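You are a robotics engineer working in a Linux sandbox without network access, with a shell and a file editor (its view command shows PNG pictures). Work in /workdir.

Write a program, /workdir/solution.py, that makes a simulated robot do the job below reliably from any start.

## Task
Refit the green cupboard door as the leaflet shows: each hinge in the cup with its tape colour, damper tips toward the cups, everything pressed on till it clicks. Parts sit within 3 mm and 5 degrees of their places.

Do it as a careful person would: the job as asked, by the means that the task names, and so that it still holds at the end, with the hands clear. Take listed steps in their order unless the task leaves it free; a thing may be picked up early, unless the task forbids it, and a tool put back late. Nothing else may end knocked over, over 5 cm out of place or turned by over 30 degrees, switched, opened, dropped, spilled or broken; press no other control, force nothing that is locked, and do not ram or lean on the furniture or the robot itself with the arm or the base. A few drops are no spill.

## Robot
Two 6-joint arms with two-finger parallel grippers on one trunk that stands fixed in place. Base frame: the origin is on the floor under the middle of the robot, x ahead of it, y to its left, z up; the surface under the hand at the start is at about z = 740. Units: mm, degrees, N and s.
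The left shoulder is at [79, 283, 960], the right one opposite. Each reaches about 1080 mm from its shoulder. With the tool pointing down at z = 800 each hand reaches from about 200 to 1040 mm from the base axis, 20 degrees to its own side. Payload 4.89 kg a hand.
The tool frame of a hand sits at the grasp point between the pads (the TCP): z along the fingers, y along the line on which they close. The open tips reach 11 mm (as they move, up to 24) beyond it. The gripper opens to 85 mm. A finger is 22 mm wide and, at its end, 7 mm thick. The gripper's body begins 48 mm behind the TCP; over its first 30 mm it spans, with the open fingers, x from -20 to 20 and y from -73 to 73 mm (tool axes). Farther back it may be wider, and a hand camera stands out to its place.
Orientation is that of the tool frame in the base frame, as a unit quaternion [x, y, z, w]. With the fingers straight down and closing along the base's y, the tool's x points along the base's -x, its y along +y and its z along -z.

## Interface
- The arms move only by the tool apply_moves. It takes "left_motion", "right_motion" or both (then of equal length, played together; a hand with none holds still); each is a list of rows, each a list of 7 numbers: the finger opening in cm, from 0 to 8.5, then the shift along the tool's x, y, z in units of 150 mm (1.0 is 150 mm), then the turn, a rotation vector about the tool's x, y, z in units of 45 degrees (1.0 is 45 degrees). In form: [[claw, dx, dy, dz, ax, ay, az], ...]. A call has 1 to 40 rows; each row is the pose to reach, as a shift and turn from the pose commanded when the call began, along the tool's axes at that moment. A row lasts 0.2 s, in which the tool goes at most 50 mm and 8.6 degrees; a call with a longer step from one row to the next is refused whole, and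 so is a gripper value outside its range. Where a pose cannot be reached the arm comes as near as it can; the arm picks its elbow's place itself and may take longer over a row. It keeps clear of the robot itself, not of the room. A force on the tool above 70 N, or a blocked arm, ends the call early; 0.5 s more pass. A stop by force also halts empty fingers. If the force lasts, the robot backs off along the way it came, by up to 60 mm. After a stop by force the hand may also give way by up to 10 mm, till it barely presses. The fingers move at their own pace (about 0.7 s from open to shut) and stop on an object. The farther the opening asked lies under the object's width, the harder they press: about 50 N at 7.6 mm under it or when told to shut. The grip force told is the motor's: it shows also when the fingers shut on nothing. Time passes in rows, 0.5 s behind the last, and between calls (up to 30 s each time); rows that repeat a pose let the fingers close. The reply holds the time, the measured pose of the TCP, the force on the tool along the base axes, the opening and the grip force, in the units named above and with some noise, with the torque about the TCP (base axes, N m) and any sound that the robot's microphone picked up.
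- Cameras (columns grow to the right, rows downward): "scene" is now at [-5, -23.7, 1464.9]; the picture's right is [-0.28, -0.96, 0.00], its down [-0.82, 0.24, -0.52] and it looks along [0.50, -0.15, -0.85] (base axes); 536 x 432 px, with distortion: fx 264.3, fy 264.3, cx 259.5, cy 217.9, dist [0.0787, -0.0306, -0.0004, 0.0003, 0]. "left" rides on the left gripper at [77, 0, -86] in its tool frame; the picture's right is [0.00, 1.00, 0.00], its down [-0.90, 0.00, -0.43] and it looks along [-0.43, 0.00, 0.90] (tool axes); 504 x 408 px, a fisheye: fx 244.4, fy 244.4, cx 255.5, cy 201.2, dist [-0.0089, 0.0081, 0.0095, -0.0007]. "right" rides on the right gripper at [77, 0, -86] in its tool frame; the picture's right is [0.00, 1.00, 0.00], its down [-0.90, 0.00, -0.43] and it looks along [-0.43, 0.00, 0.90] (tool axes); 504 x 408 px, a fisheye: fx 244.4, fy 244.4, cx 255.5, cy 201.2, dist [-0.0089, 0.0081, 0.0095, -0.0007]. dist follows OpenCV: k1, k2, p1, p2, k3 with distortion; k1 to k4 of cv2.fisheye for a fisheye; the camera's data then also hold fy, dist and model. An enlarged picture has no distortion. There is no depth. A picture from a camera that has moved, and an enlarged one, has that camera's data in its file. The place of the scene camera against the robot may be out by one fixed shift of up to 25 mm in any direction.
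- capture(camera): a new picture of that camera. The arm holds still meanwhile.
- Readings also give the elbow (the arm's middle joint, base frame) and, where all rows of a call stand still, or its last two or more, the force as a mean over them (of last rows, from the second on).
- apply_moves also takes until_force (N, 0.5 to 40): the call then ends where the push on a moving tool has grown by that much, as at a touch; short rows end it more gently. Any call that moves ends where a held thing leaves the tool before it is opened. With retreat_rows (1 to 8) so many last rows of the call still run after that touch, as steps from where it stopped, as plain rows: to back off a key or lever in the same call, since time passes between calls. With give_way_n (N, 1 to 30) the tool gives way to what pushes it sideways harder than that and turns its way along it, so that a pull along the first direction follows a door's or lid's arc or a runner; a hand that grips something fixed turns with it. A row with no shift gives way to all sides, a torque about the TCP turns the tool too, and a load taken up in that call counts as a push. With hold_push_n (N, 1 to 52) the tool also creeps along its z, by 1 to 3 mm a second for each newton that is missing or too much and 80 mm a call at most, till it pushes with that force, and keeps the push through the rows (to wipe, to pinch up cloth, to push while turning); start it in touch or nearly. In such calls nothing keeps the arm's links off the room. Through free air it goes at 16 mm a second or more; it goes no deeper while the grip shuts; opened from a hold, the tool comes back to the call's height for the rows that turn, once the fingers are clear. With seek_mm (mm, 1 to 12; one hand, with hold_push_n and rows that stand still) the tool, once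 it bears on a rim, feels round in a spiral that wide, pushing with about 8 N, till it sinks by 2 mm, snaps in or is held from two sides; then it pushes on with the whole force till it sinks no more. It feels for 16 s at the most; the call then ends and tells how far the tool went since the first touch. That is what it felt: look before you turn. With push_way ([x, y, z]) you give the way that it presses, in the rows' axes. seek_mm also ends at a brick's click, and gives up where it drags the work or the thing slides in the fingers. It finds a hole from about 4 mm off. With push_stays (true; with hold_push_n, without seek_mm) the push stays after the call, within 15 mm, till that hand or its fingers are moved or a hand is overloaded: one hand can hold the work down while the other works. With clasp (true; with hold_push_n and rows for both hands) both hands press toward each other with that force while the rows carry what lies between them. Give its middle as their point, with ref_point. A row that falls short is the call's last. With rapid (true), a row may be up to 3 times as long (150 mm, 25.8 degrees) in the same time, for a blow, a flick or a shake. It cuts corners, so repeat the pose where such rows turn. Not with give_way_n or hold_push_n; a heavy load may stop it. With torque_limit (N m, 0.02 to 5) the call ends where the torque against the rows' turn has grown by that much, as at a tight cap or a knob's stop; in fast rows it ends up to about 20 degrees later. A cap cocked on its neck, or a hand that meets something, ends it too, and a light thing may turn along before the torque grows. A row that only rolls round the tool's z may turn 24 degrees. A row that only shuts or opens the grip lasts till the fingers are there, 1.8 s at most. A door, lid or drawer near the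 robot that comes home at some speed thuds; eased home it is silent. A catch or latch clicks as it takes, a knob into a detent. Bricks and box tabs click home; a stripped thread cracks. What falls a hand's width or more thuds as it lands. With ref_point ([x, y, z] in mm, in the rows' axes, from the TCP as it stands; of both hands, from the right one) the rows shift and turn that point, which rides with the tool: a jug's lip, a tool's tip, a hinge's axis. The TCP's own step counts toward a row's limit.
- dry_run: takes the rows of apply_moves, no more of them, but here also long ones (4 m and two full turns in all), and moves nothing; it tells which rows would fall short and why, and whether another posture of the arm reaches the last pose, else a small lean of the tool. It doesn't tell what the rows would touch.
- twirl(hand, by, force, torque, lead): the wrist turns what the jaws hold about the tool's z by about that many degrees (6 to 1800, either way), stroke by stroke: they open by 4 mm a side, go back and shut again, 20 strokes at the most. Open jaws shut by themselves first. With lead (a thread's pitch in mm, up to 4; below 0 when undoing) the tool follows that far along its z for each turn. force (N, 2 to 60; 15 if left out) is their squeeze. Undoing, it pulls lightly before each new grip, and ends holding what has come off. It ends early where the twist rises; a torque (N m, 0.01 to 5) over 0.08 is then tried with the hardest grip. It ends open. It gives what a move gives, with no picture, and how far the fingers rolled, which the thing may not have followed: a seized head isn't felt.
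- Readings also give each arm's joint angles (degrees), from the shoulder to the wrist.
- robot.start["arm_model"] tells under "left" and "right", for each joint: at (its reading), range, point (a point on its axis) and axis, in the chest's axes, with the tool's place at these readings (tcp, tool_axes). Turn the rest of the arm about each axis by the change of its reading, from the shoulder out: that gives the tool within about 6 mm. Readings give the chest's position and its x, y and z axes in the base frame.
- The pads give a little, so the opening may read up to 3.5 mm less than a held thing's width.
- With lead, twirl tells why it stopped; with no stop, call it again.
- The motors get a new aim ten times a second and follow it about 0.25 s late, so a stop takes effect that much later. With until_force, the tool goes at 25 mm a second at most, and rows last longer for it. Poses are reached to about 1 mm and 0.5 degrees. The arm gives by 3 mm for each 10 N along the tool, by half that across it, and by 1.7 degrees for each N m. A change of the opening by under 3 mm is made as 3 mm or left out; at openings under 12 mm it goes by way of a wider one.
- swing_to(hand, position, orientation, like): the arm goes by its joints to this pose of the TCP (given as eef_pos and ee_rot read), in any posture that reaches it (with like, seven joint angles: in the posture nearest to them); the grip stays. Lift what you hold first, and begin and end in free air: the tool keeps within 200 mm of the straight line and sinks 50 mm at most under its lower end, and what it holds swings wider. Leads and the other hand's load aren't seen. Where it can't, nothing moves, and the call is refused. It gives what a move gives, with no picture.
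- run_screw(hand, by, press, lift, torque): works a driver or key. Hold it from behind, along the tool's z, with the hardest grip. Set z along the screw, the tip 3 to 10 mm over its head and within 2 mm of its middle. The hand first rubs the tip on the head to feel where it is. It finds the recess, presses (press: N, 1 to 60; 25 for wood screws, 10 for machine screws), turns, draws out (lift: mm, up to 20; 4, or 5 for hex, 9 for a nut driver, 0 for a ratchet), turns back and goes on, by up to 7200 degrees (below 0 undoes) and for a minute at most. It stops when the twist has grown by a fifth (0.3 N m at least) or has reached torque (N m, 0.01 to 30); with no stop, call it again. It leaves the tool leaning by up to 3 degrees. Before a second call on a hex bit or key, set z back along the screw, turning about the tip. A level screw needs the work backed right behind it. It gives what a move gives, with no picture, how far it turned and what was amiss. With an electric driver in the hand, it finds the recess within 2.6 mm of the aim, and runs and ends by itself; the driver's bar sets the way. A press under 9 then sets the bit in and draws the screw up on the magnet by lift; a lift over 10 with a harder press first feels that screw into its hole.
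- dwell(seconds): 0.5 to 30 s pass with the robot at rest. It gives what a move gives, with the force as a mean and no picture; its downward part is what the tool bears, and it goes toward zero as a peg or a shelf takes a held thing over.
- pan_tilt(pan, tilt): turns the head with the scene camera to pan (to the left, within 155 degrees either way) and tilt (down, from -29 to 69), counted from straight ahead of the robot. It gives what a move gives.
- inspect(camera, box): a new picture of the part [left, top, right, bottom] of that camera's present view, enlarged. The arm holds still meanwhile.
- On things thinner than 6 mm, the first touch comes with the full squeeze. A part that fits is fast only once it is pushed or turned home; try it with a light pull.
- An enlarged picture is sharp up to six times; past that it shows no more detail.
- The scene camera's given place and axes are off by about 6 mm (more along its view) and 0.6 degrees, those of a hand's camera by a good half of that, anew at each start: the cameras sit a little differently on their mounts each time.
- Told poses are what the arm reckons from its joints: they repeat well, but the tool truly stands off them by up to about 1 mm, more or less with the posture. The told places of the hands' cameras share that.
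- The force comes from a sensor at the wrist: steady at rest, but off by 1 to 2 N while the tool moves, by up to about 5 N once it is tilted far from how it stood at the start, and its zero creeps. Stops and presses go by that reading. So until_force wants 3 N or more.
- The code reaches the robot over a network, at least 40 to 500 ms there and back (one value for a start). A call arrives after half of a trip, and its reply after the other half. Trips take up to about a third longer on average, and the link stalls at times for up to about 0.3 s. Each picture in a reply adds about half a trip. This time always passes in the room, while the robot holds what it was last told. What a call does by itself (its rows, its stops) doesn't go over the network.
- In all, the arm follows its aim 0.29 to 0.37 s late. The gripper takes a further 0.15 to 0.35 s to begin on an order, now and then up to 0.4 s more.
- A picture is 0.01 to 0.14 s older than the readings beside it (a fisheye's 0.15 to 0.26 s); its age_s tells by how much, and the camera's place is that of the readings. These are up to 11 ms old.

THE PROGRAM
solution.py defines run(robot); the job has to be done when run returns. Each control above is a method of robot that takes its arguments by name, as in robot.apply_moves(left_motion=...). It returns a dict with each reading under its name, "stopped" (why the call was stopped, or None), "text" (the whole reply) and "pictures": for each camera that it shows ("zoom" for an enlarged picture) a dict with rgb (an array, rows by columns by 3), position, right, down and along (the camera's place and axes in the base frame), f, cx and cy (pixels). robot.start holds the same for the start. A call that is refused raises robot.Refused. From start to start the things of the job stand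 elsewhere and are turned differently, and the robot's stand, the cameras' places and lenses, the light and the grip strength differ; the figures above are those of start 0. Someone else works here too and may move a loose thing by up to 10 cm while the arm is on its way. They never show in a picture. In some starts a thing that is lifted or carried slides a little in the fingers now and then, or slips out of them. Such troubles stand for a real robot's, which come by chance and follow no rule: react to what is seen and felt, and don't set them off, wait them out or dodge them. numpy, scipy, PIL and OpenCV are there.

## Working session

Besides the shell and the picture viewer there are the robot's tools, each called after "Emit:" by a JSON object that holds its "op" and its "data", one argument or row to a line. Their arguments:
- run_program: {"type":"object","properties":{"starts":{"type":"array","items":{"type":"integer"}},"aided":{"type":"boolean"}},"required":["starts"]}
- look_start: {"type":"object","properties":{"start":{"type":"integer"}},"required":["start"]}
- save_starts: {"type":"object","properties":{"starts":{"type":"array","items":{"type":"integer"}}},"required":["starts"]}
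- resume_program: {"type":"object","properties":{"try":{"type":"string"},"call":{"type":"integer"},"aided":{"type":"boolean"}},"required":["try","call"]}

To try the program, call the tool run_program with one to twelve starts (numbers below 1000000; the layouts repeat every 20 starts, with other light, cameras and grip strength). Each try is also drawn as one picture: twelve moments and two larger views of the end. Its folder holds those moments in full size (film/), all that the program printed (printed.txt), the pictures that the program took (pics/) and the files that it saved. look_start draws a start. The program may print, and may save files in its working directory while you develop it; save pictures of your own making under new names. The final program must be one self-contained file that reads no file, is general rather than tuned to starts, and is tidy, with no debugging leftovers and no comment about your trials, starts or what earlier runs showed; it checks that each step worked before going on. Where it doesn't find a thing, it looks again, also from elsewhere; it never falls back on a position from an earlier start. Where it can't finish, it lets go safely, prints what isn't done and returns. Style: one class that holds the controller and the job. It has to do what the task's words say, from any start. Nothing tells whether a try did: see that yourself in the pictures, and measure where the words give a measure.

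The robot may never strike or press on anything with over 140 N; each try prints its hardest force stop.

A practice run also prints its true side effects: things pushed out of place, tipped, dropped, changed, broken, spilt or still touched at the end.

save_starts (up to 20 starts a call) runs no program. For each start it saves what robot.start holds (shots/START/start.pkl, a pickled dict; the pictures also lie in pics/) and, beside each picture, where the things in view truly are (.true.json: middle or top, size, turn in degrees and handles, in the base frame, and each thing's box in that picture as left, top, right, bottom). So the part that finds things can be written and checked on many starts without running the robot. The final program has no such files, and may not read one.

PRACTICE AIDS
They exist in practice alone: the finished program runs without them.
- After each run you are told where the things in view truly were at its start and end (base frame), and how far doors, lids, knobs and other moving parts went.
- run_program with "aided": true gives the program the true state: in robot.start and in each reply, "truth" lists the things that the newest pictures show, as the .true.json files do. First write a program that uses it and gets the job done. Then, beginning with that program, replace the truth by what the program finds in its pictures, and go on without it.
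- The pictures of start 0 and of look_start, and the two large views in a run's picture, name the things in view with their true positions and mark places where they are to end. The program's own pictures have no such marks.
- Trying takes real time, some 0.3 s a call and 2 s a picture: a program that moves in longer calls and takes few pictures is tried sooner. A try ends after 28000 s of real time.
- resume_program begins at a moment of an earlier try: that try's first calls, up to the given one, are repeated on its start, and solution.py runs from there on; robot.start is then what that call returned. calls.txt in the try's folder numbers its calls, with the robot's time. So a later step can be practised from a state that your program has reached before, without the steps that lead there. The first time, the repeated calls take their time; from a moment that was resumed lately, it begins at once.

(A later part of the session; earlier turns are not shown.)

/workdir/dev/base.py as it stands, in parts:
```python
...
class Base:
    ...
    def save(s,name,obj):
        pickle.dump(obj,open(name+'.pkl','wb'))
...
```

```bash
cd /workdir; cat dev/g2.py; sed -n 1,224p dev/g4.py
```

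```text
# ---------------------------------------------------------------- the things of the job

SIDES = (1, -1)
DOOR_HEIGHT = 31.0
CUP, DOWEL, BUFFER_HOLE = np.array([87.5, 105, 0]), np.array([-9.5, 23.5, 0]), np.array([-88, 150, 0])


def mirrored(point, side):
    return point * [1, side, 1]


def door_shape():
    """Origin in the middle of the top face; the cups lie toward +x."""
    marks = [disc(mirrored(CUP, s), 17.75) for s in SIDES]
    marks += [disc(mirrored(CUP, s) + mirrored(DOWEL, t), 4.47, 1.5) for s in SIDES for t in SIDES]
    marks += [disc(mirrored(BUFFER_HOLE, s), 3.47, 1.3) for s in SIDES]
    return shape([box((-110, 110), (-180, 180), (-19, 0), 0, 4)], marks)


def jig_shape():
    """The rail and the stops round the door, in the door's frame."""
    solids, screws = [box((140, 170), (-125, 125), (-DOOR_HEIGHT, 4), 1, 4)], []
    for s in SIDES:
        solids.append(box((-30, 30), (s * 181.2, s * 193.1), (-DOOR_HEIGHT, -7.6), 1, 4))
        screws.append(disc((155, s * 60, 4.3), 3.8))
        for t in SIDES:
            solids.append(box((t * 111.2, t * 123), (s * 128, s * 168), (-19, -7.6), 1, 4))
            solids.append(box((t * 80, t * 123.2), (s * 120, s * 172.5), (-DOOR_HEIGHT, -19), 1, 4))
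            screws.append(disc((t * 18.2, s * 187.2, -7.3), 3.7))
    return shape(solids, screws)


def board_shape():
    return shape([box((-150, 150), (-55, 55), (0, 10), 0, 4), box((106, 117), (-20, 20), (10, 25), 0.8, 3)],
                 [disc((-125, 0, 10), 3.6)])


def leaflet_shape():
    """Origin in the middle of the front foot; the sheet leans back toward +x."""
    return shape([placed(box((0, 1), (-210, 210), (0, 300), 0, 4), turn(Y, 28)),
                  box((0, 193), (-210, 210), (0, 1), 0, 4)])


def hinge_shape():
    """Origin in the middle of the cup, level with the door's face; the arm lies toward +x."""
    solids = [lathe((0, 0, 0), Z, [(-11.3, 16.1), (-10.1, 17.3), (0, 17.3)]),
              lathe((0, 0, 0), Z, [(0, 18.6), (0.45, 18.6)]),
              box((-18, -3), (-31, 31), (0, 1.6), 0.3), box((2.75, 12), (-7.4, 7.4), (0, 11.7), 1.2),
              box((9.2, 109.7), (-9.1, 9.1), (3.4, 19.4), 1.55), box((86.2, 104.9), (-9.25, 9.25), (3.25, 19.55), 1.55)]
    solids += [lathe(mirrored(DOWEL, s), Z, [(-9, 3.75), (0, 3.75)]) for s in SIDES]
    solids += [box((x - 0.73, x + 0.73), (-7.9, 7.9), (18.4, 20.35), 0.3) for x in (18.05, 51.1, 82.15)]
    return shape(solids, [disc((x, 0, 19.4), 3.55, 1.5) for x in (59.6, 73.6)], name="hinge", turns=1)


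def legs(length, inner, outer, height):
    return [box((-length, length), (s * inner, s * outer), (0, height), 0.4) for s in SIDES]


def flange_cover_shape():
    return shape([box((-11.5, 11.5), (-35, 35), (2.9, 10.65), 1.55), *legs(11, 31.5, 35, 2.9)],
                 name="flange cover", turns=2)


def damper_shape():
    tip = lathe((0, 0, 18), X, [(-26.05, 2.6), (-25.15, 3.5), (-14.5, 3.5)], 1.5)
    return shape([box((-14.5, 14.5), (-12.5, 12.5), (10.1, 24.1), 1.6), tip, *legs(14.5, 9.5, 12.55, 10.1)],
                 name="damper", turns=1)


def arm_cover_shape():
    return shape([box((-13.45, 13.45), (-12.45, 12.45), (10.05, 13.35), 1.27), *legs(13.45, 9.55, 12.55, 10.05)],
                 name="arm cover", turns=2)


def buffer_shape():
    return shape([lathe((0, 0, 0), Z, [(0, 7), (8.9, 7), (10.9, 4.96)], 1.4),
                  lathe((0, 0, 0), Z, [(-7.24, 1.75), (-6.04, 3), (0, 3)], 1.4)], name="buffer", turns=0)


DOOR, JIG, BOARD, LEAFLET = door_shape(), jig_shape(), board_shape(), leaflet_shape()
TABLE = shape([box((0, 900), (-1400, 0), (-25, 0), 0, 4.5)])
KINDS = HINGE, FLANGE_COVER, DAMPER, ARM_COVER, BUFFER = (
    hinge_shape(), flange_cover_shape(), damper_shape(), arm_cover_shape(), buffer_shape())


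# ---------------------------------------------------------------- room for the hand

FULL_OPENING = 85.0


def finger_reach(opening):
    """How far the finger tips stand out beyond the TCP."""
    return float(np.sqrt(57.5 ** 2 - (opening / 2 - 5.5) ** 2) - 33)


@functools.lru_cache(None)
def finger_shape(opening):
    """Boxes round the fingers, their links and the palm, in the tool's frame."""
    inner, tip, solids = opening / 2, finger_reach(opening), []
    for s in SIDES:
        solids += [box((-11, 11), (s * inner, s * (inner + 7.5)), (tip - 37.5, tip)),
                   box((-7.5, 7.5), (s * (inner + 7.5), s * (inner + 14)), (tip - 37, tip - 5)),
                   box((-15, 15), (s * inner, s * (inner + 32)), (tip - 62, tip - 37), spacing=50)]
    return shape(solids + [box((-22, 22), (-75, 75), (-85, -42), spacing=50)])


@functools.lru_cache(None)
def gripper_shape(opening):
    """The fingers with the gripper's body and the camera."""
    return shape(finger_shape(opening).solids + [box((-41, 41), (-44, 44), (-150, -76), spacing=50),
                                                 box((-58, 103), (-30, 30), (-116, -73), spacing=50)])


def boxes_of(things):
    return (np.concatenate([pose @ body.frames for body, pose in things]),
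            np.concatenate([body.halves for body, _ in things]))


def box_gaps(first, first_halves, second, second_halves):
    """The widest gap along any separating axis, for pairs of boxes."""
    a, b = first[:, :3, :3].transpose(0, 2, 1), second[:, :3, :3].transpose(0, 2, 1)
    crossed = np.cross(a[:, :, None], b[:, None]).reshape(-1, 9, 3)
    length = np.linalg.norm(crossed, axis=2, keepdims=True)
    axes = np.concatenate([a, b, np.where(length > 0.01, crossed / (length + 1e-9), a[:, :1])], 1)
    extent = sum(np.abs(axes @ rot.transpose(0, 2, 1)) @ halves[..., None]
                 for rot, halves in ((a, first_halves), (b, second_halves)))
    return (np.abs(axes @ (first[:, :3, 3] - second[:, :3, 3])[..., None]) - extent).max((1, 2))


def clearance(frames, halves, obstacles, enough):
    """The least gap, up to `enough`, between each set of moving boxes and the obstacles."""
    gaps = np.full(len(frames), float(enough))
    extent = (np.abs(frames[..., :3, :3]) @ halves[..., None])[..., 0] + enough
    low, high = frames[..., :3, 3] - extent, frames[..., :3, 3] + extent
    for other, other_half in zip(*obstacles):
        other_extent = np.abs(other[:3, :3]) @ other_half
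        near = ((low < other[:3, 3] + other_extent) & (high > other[:3, 3] - other_extent)).all(2)
        sets, members = np.nonzero(near & (gaps > -1)[:, None])
        if len(sets):
            np.minimum.at(gaps, sets, box_gaps(frames[sets, members], halves[members],
                                               np.broadcast_to(other, (len(sets), 4, 4)), other_half[None]))
    return gaps


def arm_boxes(arm, poses, links):
    """Boxes round the upper arm, the forearm and the three wrist housings."""
    elbow, wrist_start, wrist, centre = links.transpose(1, 0, 2)
    aside = wrist - wrist_start
    starts = np.stack([arm.base + aside, elbow, wrist_start, wrist, centre], 1)
    ends = np.stack([elbow + aside, wrist_start, wrist, centre, poses[:, :3, 3] - 150 * poses[:, :3, 2]], 1)
    along = unit(ends - starts)
    across = unit(np.cross(along, Z + 1e-3 * X))
    frames = np.tile(np.eye(4), (*along.shape[:2], 1, 1))
    frames[..., :3, :] = np.stack([along, across, np.cross(along, across), (starts + ends) / 2], -1)
    frames[:, 4, :3, 3] -= 30 * along[:, 4]
    lengths = np.array([arm.upper + 140, arm.fore + 100, abs(arm.offset) + 100, arm.wrist + 110, arm.tool - 90])
    return frames, np.column_stack([lengths / 2, [70, 50, 50, 50, 50], [70, 50, 50, 50, 50]])


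def room(arm, poses, opening, obstacles, load=None, enough=12):
    """For tool poses: the gap to the obstacles, and the margin of the arm's reach."""
    _, margin, links = solve_arm(arm, poses)
    for pose in arm.barred:
        margin[(np.linalg.norm(((poses - pose) @ [[0, 80], [0, 0], [-arm.tool, -90], [1, 1]])[:, :3], axis=1)
                < (45, 70)).all(1)] = -1
    frames, halves = boxes_of([(gripper_shape(round(opening)), np.eye(4))] + ([load] if load else []))
    arm_frames, arm_halves = arm_boxes(arm, poses, links)
    frames = np.concatenate([poses[:, None] @ frames, arm_frames[:, 1:]], 1)
    gaps = np.full(len(poses), -1.0)
    gaps[margin > 0] = clearance(frames[margin > 0], np.vstack([halves, arm_halves[1:]]), obstacles, enough)
    return gaps, margin


def glide(arm, a, b, step=35.0, turn_step=7.0):
    """Tool poses on the straight way from a to b, along which the last joint turns evenly."""
    first, last = solve_arm(arm, [a, b])[0][:, 5]
    axis, angle = unit(np.cross(a[:3, 2], b[:3, 2])), angle_between(a[:3, 2], b[:3, 2])
    count = int(max(apart(a, b)[0] / step, apart(a, b)[1] / turn_step)) + 1
    while True:
        shares = np.arange(1, count + 1) / count
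        poses = [frame((turn(axis, angle * k) @ a)[:3, :3], a[:3, 3] + (b[:3, 3] - a[:3, 3]) * k) for k in shares]
        excess = solve_arm(arm, poses)[0][:, 5] - first - (last - first) * shares
        poses = [pose @ turn(Z, arm.side * roll) for pose, roll in zip(poses, excess)]
        worst = max(apart(p, q)[1] for p, q in zip([a] + poses, poses))
        if worst <= turn_step or count > 300:
            return poses if worst <= turn_step else None
        count = int(count * worst / turn_step) + 1


def line(a, b, step):
    """Poses on a short way from a to b."""
    change = untwist(inverse(a) @ b)
    count = int(max(np.linalg.norm(change[:3]) / step, np.degrees(np.linalg.norm(change[3:])) / 4)) + 1
    return [a @ twist(change * k / count) for k in range(1, count + 1)]


# ---------------------------------------------------------------- ways to hold the parts

def face_points(low, high):
    """Points a millimetre apart on the rectangle between two corners."""
    return np.array(list(itertools.product(*(np.arange(a + 0.5, b) if b > a else [a] for a, b in zip(low, high)))))


def list_grasps(body, axis, width, face, balance, ample, least=0.22, angles=range(-180, 180, 10), step=2.0, final=True):
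    """Grasps that close along an axis of the part; face is what the pads should cover, seen in its middle plane."""
    found = []
    for angle, flip in itertools.product(angles, (0, 180)):
        down = carry(turn(axis, angle), np.roll(axis, 1))
        rot = frame(np.column_stack([np.cross(axis, down), axis, down])) @ turn(Z, flip)
        points, middle = face @ rot[:3, :3], rot[:3, 0] @ balance
        for across in middle + np.arange(-30, 31, step + (1 if len(face) < 100 else 3)):
            under = points[np.abs(points[:, 0] - across) < 11]
            if not len(under):
                continue
            for tip in np.arange(under[:, 2].min() + 1.75 * step, under[:, 2].max() + 3.5 * step, step)[:10]:
                touched = under[under[:, 2] < tip]
                if len(touched) > least * ample:
                    cost = 2.5 * max(0, 1 - len(touched) / ample) ** 2 + ((touched[:, 0].mean() - middle) / 22) ** 2
                    cost += 0.02 * max(0, tip - points[:, 2].max()) + 0.01 * abs(across - middle)
                    found.append((rot @ shift(across, points[0, 1], tip - finger_reach(width)), cost))
    poses, costs = map(np.array, zip(*found))
    hand = gripper_shape(round(width + 2))
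    free = clearance(poses[:, None] @ hand.frames, hand.halves, boxes_of([(body, np.eye(4))]), 1) > 0.3
    keep = free & (costs < 2.2)
    return Record(poses=poses[keep], costs=costs[keep], axis=axis, width=width, balance=balance, final=final)


def prepare_handling():
    """For each kind: its grasps, its place on a cup, the way in, and the faces it can be put down on."""
    HINGE.grasps = [
        list_grasps(HINGE, Y, 18.2, face_points((11, 0, 5), (85, 0, 18)), (26, 0, 12), 220),
        list_grasps(HINGE, Z, 16, face_points((22, -7.5, 11.4), (80, 7.5, 11.4)), (33, 0, 11.4), 260, final=False)]
    FLANGE_COVER.grasps = [
        list_grasps(FLANGE_COVER, Y, 70, face_points((-10, 0, 0.5), (10, 0, 9.5)), (0, 0, 6), 140),
        list_grasps(FLANGE_COVER, X, 23, face_points((0, -33, 4), (0, 33, 9.5)), (0, 0, 6), 110)]
    DAMPER.grasps = [
        list_grasps(DAMPER, Y, 25, face_points((-13, 0, 0.5), (13, 0, 22.5)), (0, 0, 15), 300),
        list_grasps(DAMPER, X, 40.5, face_points((-5.8, -4.5, 13.5), (-5.8, 4.5, 22.5)), (0, 0, 18), 81, 0.9,
                    final=False)]
    end_face = face_points((0, -12, 0.5), (0, 12, 13))
    end_face = end_face[(np.abs(end_face[:, 1]) > 9.5) | (end_face[:, 2] > 10)]
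    ARM_COVER.grasps = [list_grasps(ARM_COVER, Y, 25, face_points((-13, 0, 0.5), (13, 0, 12.5)), (0, 0, 9), 190),
                        list_grasps(ARM_COVER, X, 26.9, end_face, (0, 0, 9), 90, 0.4, final=False)]
    BUFFER.grasps = [
        list_grasps(BUFFER, Y, 14, face_points((-6, 0, 0), (0, 0, 9)), (0, 0, 4.5), 54, 0.4, range(-178, 0, 4), 0.8),
        list_grasps(BUFFER, Z, 18.1, face_points((-5, -3, 1.8), (0, 3, 1.8)), (0, 0, 1.8), 30, 0.5,
                    range(130, 231, 10), 1.0, final=False)]
    for body, seat, entry, top in ((HINGE, (0, 0, 0.9), 11.3, (-9.5, 0, 1.6)),
                                   (FLANGE_COVER, (-10.4, 0, -0.4), 12, (0, 0, 10.6)),
                                   (DAMPER, (34.4, 0, 9.6), 10, (0, 0, 24.1)),
                                   (ARM_COVER, (66.5, 0, 9.4), 10, (0, 0, 13.3)),
                                   (BUFFER, (0, 0, 0.3), 7.3, (0, 0, 10.9))):
        body.seat, body.entry, body.top = np.array(seat, float), entry, np.array(top)
        body.slack, body.proud, body.squeeze, body.leans = 0, 2.5, 8, (0,)
    BUFFER.slack, BUFFER.proud, BUFFER.squeeze, BUFFER.leans = 2, 4, 4, (0, 5, 10)
    HINGE.rests = [(turn(Y, -9)[:3, 2], 0)]
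    HINGE.rests += [(turn(X, side * roll)[:3, 2], rank) for rank, roll in ((1, 45), (2, 135)) for side in SIDES]
    FLANGE_COVER.rests = ARM_COVER.rests = [(Z, 0), (X, 1), (-X, 1), (-Z, 2)]
    DAMPER.rests = [(Z, 0), (-X, 1), (Y, 1), (-Y, 1), (-Z, 2)]
    BUFFER.rests = [(X, 0), (-Z, 1)]


def equivalents(body, pose, spins=24):
    """The poses in which a symmetric part looks the same."""
    return np.array([pose @ turn(Z, angle) for angle in np.linspace(0, 360, body.turns or spins, endpoint=False)])


def middle_of(part):
    return carry(part.pose, part.body.centre)


def stances(part, family, final, askew):
    """Poses from which to plan a grasp, with a price: the part's own, and some into which the jaws may turn it."""
    def turned(lean, yaw=0):
        pivot = shift(carry(pose, family.balance))
        return pivot @ turn(Z, yaw) @ turn(unit(np.cross(Z, closing)), lean) @ inverse(pivot) @ pose

    pose, up = part.pose, part.pose[2, :3]
    if not part.body.turns:
        pose = pose @ turn(Z, np.degrees(np.arctan2(up[1], up[0])))
    closing = pose[:3, :3] @ family.axis
    slope = 90 - angle_between(closing, Z)
    if askew:
        return [(turned(lean, yaw), 1 + np.hypot(lean, yaw) / 20)
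                for lean in (0, -18, 18) for yaw in (0, -11, 11, -22, 22, -33, 33, -45, 45) if abs(slope) < 62]
    if not part.body.turns:
        spins = range(0, 360, 30) if abs(up[2]) > 0.8 else (0,) if family.axis[2] else (0, -15, 15)
        return [(pose @ turn(Z, spin), 0) for spin in spins]
    if final or not 8 < abs(slope) < 62:
        return [(pose, 0)]
    return [(pose, 0), (turned(np.clip(slope, -28, 28)), 0.5 + abs(slope) / 30)]


def rank_of(part):
    """How many turns over the part is from lying right."""
    return max(part.body.rests, key=lambda rest: rest[0] @ part.pose[2, :3])[1] if part.body.turns else 0


def tilts(poses):
    """How far the tool leans from pointing straight down."""
    return np.degrees(np.arccos(np.clip(-poses[..., 2, 2], -1, 1)))


def tightness(gaps, margins):
    """A cost for little room and for joints near their ends."""
    cost = 1.5 * np.maximum(0, 1 - gaps / 3) ** 2 + np.maximum(0, 1 - margins / 12) ** 2
    return np.where((gaps > 0.5) & (margins > 2), cost, np.inf)
```

```bash
cd /workdir; cat dev/mont.py | head -30; python3 - <<'E'
from PIL import Image
import glob
fs=['300','301','316','319']
ims=[Image.open(f'runs/029_start64/pics/{n}_zoom.png') for n in fs]
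print([i.size for i in ims])
W=Image.new('RGB',(1400,1400))
for k,i in enumerate(ims): W.paste(i.resize((700,700)),((k%2)*700,(k//2)*700))
W.save('/tmp/m.png')
E
grep -n 'inspect\|apply' runs/029_start64/calls.txt | sed -n '1,3p'; sed -n 296,312p runs/029_start64/calls.txt | cut -c1-150; grep -h '> touch\|> seek\|> over' runs/023*/log.txt runs/027*/log.txt runs/029*/log.txt | awk '{print}' | grep -c touch; grep -h -B2 '> seek' runs/02[3-9]*/log.txt runs/019*/log.txt| grep '>' | cut -c1-100
```

```text
import sys,cv2,numpy as np
def mont(files,out,cols=2,rot=False,size=None,label=True):
    ims=[cv2.imread(f) if isinstance(f,str) else f for f in files]
    if rot: ims=[i[::-1,::-1].copy() for i in ims]
    if size: ims=[cv2.resize(i,None,fx=size/max(i.shape[:2]),fy=size/max(i.shape[:2]),interpolation=cv2.INTER_CUBIC) for i in ims]
    H=max(i.shape[0] for i in ims);W=max(i.shape[1] for i in ims)
    rows=(len(ims)+cols-1)//cols
    M=np.zeros((rows*H,cols*W,3),np.uint8)
    for k,i in enumerate(ims):
        i=i.copy()
        if label and isinstance(files[k],str): cv2.putText(i,files[k].split('/')[-1][:-4],(3,14),0,0.5,(0,255,255),1)
        M[k//cols*H:k//cols*H+i.shape[0],k%cols*W:k%cols*W+i.shape[1]]=i
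    cv2.imwrite(out,M)
if __name__=='__main__':
    import argparse
    p=argparse.ArgumentParser();p.add_argument('out');p.add_argument('files',nargs='+');p.add_argument('-c',type=int,default=2);p.add_argument('-r',action='store_true');p.add_argument('-s',type=int)
    a=p.parse_args();mont(a.files,a.out,a.c,a.r,a.s)
[(504, 504), (504, 504), (504, 504), (504, 504)]
2:2 8.1 s apply_moves
4:4 12.6 s apply_moves
6:6 14.4 s apply_moves
296 529.0 s inspect
297 529.4 s inspect
298 532.3 s apply_moves
299 533.6 s apply_moves
300 535.9 s apply_moves
301 547.8 s apply_moves
302 549.8 s apply_moves
303 551.3 s apply_moves
304 551.5 s dry_run
305 552.9 s apply_moves
306 555.0 s apply_moves
307 557.5 s apply_moves
308 557.7 s dry_run
309 564.9 s apply_moves
310 567.2 s apply_moves
311 567.2 s dry_run
312 573.0 s apply_moves
122
  > touch [-0.36  0.19  8.59] 1 [1200s]
  > seek [-0.24  1.13 -0.18] 1 [1277s]
  > touch [ 0.55 -0.34  6.87] 9 [2692s]
  > seek [-0.23 -0.18  1.92] 9 [2707s]
  > touch [ 0.08 -0.11  9.94] 3 [1425s]
  > seek [-1.12 -1.24  3.25] 3 [1437s]
  > touch [-0.02 -0.75  6.68] 9 [2264s]
  > seek [-2.81  1.71  0.09] 9 [2318s]
  > touch [-0.36 -0.12  5.86] 8 [1689s]
  > seek [ 2.97 -0.05  0.89] 8 [1733s]
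  > touch [0.03 0.04 7.32] 9 [1883s]
  > seek [0.35 1.3  0.62] 10 [1891s]
  > touch [-0.4  -0.61  9.74] 2 [1340s]
  > seek [-7.89  2.87  6.64] 2 [1397s]
  > touch [ 0.71 -0.23  5.3 ] 0 [553s]
  > seek [ 0.53  0.28 -2.06] 0 [558s]
  > touch [-0.04  0.45 10.08] 1 [718s]
  > seek [-1.89 -1.7   1.57] 1 [737s]
  > touch [-0.19 -0.12  8.04] 8 [1513s]
  > seek [ 0.08 -0.88  2.72] 8 [1522s]
  > touch [-0.08  0.1   6.1 ] 0 [754s]
  > seek [ 0.78 -0.13 -1.73] 0 [761s]
  > touch [-0.08  0.38  7.59] 3 [1301s]
  > seek [-1.22  0.11 -1.38] 4 [1311s]
  > touch [ 0.68 -0.39  5.19] 0 [581s]
  > seek [ 0.69  0.24 -2.3 ] 0 [589s]
  > touch [ 0.07  0.37 10.57] 3 [956s]
  > seek [-1.26 -0.12  2.66] 3 [965s]
  > touch [-0.37 -0.07  8.75] 0 [595s]
  > seek [ 0.88 -1.03  0.8 ] 0 [641s]
```

View /tmp/m.png

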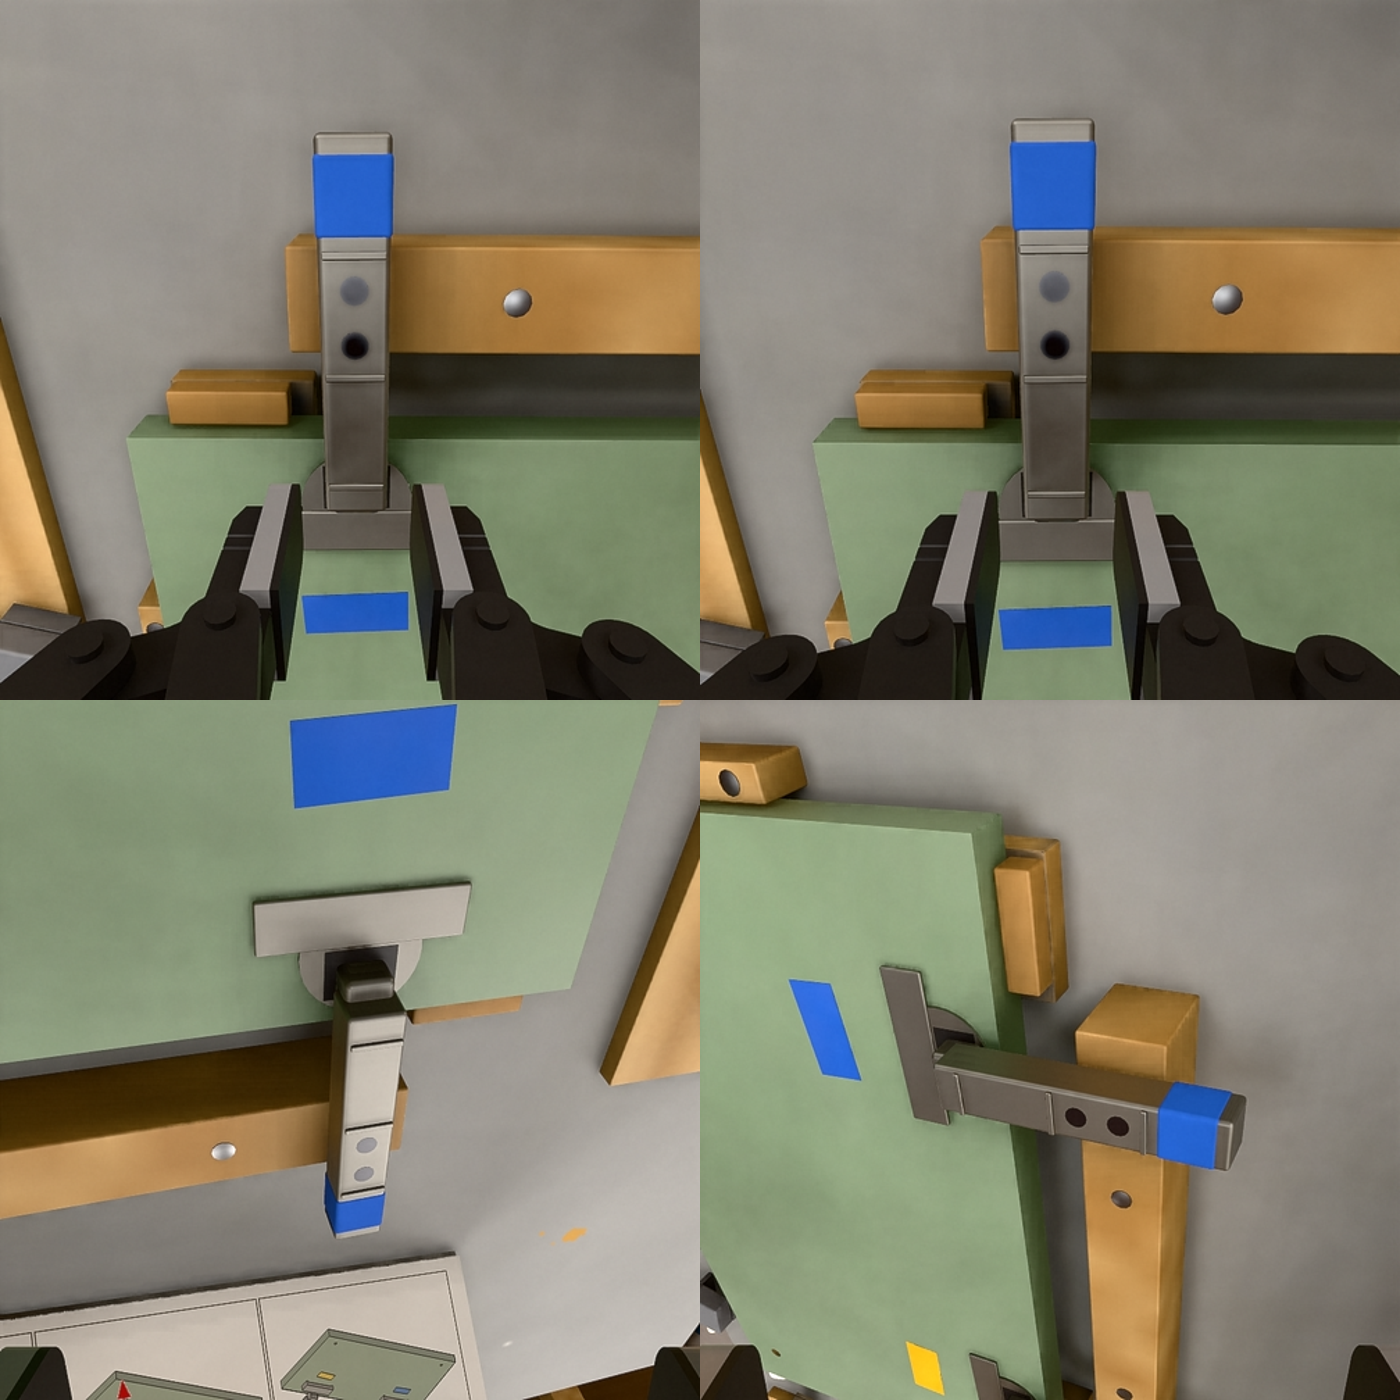

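```bash
cd /workdir; cat dev/o; cat dev/off.py | head -80
```

```text
#!/bin/bash
# run a snippet (stdin) with the solution code and offline tools
cd /workdir; cat dev/g[0-9].py dev/off.py - > /tmp/o_$$.py; OMP_NUM_THREADS=1 python3 /tmp/o_$$.py "$@"; rm /tmp/o_$$.py
# offline access to a run made with the Dev class
import pickle,glob,sys,json,time,os
sys.path.insert(0,'/workdir/dev')
from mont import mont
np.set_printoptions(precision=2,suppress=True,linewidth=170)
BODY={b.name:b for b in KINDS}
def rundir(r):
    return r if '/' in str(r) else sorted(glob.glob(f'/workdir/runs/*{r}'))[-1]
def load_run(r,name='state.pkl'):
    r=rundir(r); d=pickle.load(open(f'{r}/{name}','rb'))
    files=sorted(glob.glob(f'{r}/pics/*_zoom.png'),key=lambda f:int(f.split('/')[-1].split('_')[0]))
    shots=d.get("shots",{}); order=sorted(shots); files=files[len(files)-len(order):] if order else files
    def view(n):
        f=files[order.index(n)]; m=shots[n]; j=json.load(open(f[:-3]+'json'))
        v=view_of(j,cv2.imread(f)[:,:,::-1].copy()); v.hand=m['hand']; v.pose=m['pose']; v.grey=m['grey']; v.tool=m['tool']
        v.screens=[(finger_shape(round(m['gap'])),m['tool'])]; v.point=m['point']; v.half=m['half']; v.file=f
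        return v
    return Record(d=d,view=view,shots=shots,dir=r)
def draw(v,items,scale=1.0,gain=True):
    im=v.rgb[:,:,::-1].copy()
    if gain: im=(255*(im/255.)**0.7).astype(np.uint8)
    im=cv2.resize(im,None,fx=scale,fy=scale,interpolation=cv2.INTER_CUBIC)
    for body,pose in items:
        T=inverse(v.pose)@pose
        i,p,soft=visible_edges(body,inverse(T)[:3,3])
        for q,s in zip((project(v,carry(T,p))+.5)*scale-.5,soft):
            if abs(q).max()<5000: cv2.circle(im,(int(q[0]*16),int(q[1]*16)),16,(0,255,255) if s else (0,0,255),-1,cv2.LINE_AA,4)
    return im
def deg(T): return untwist(T)*[1,1,1,57.296,57.296,57.296]
def fitter_of(R):
    if not hasattr(HINGE,'lies'):
        for b in KINDS: prepare_search(b)
        prepare_handling()
    class Off(DoorFitter):
        def plan(s,part,goals,final,askew=False):
            p=super().plan(part,goals,final,askew)
            if p.cost<np.inf: p.ptilt=tilts(part.pose@p.pick)
            return p
    e=Off.__new__(Off); vars(e).update(R.d); e.lost=[]; e.note=lambda *a:None
    for a in e.arms.values(): vars(a).setdefault('barred',[])
    e.parts=[Record(**{**p,'body':BODY[p['body']]}) for p in R.d['parts']]
    e.held=e.parts[R.d['held'][0]] if R.d['held'] else None
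    return e
def examinations(R):
    out=[];z=[]
    for l in open(R.dir+'/log.txt'):
        if ' zoom' in l: z.append(int(l[1:].split()[0]))
        if '> examine' in l: out.append((z[-3:],l.strip()))
    return out
def show_plan(p):
    if p.cost==np.inf: return 'none'
    return 'up%.0f '%angle_between(p.goal[:3,2],Z)+'cost %.2f %s w%.0f open%.0f tilt %.0f/%.0f tip %s'%(p.cost,p.hand[0],p.family.width,p.opening,getattr(p,'ptilt',-1),tilts(p.goal@p.grasp),carry(p.grasp,(0,0,finger_reach(p.family.width))).round(1))
```

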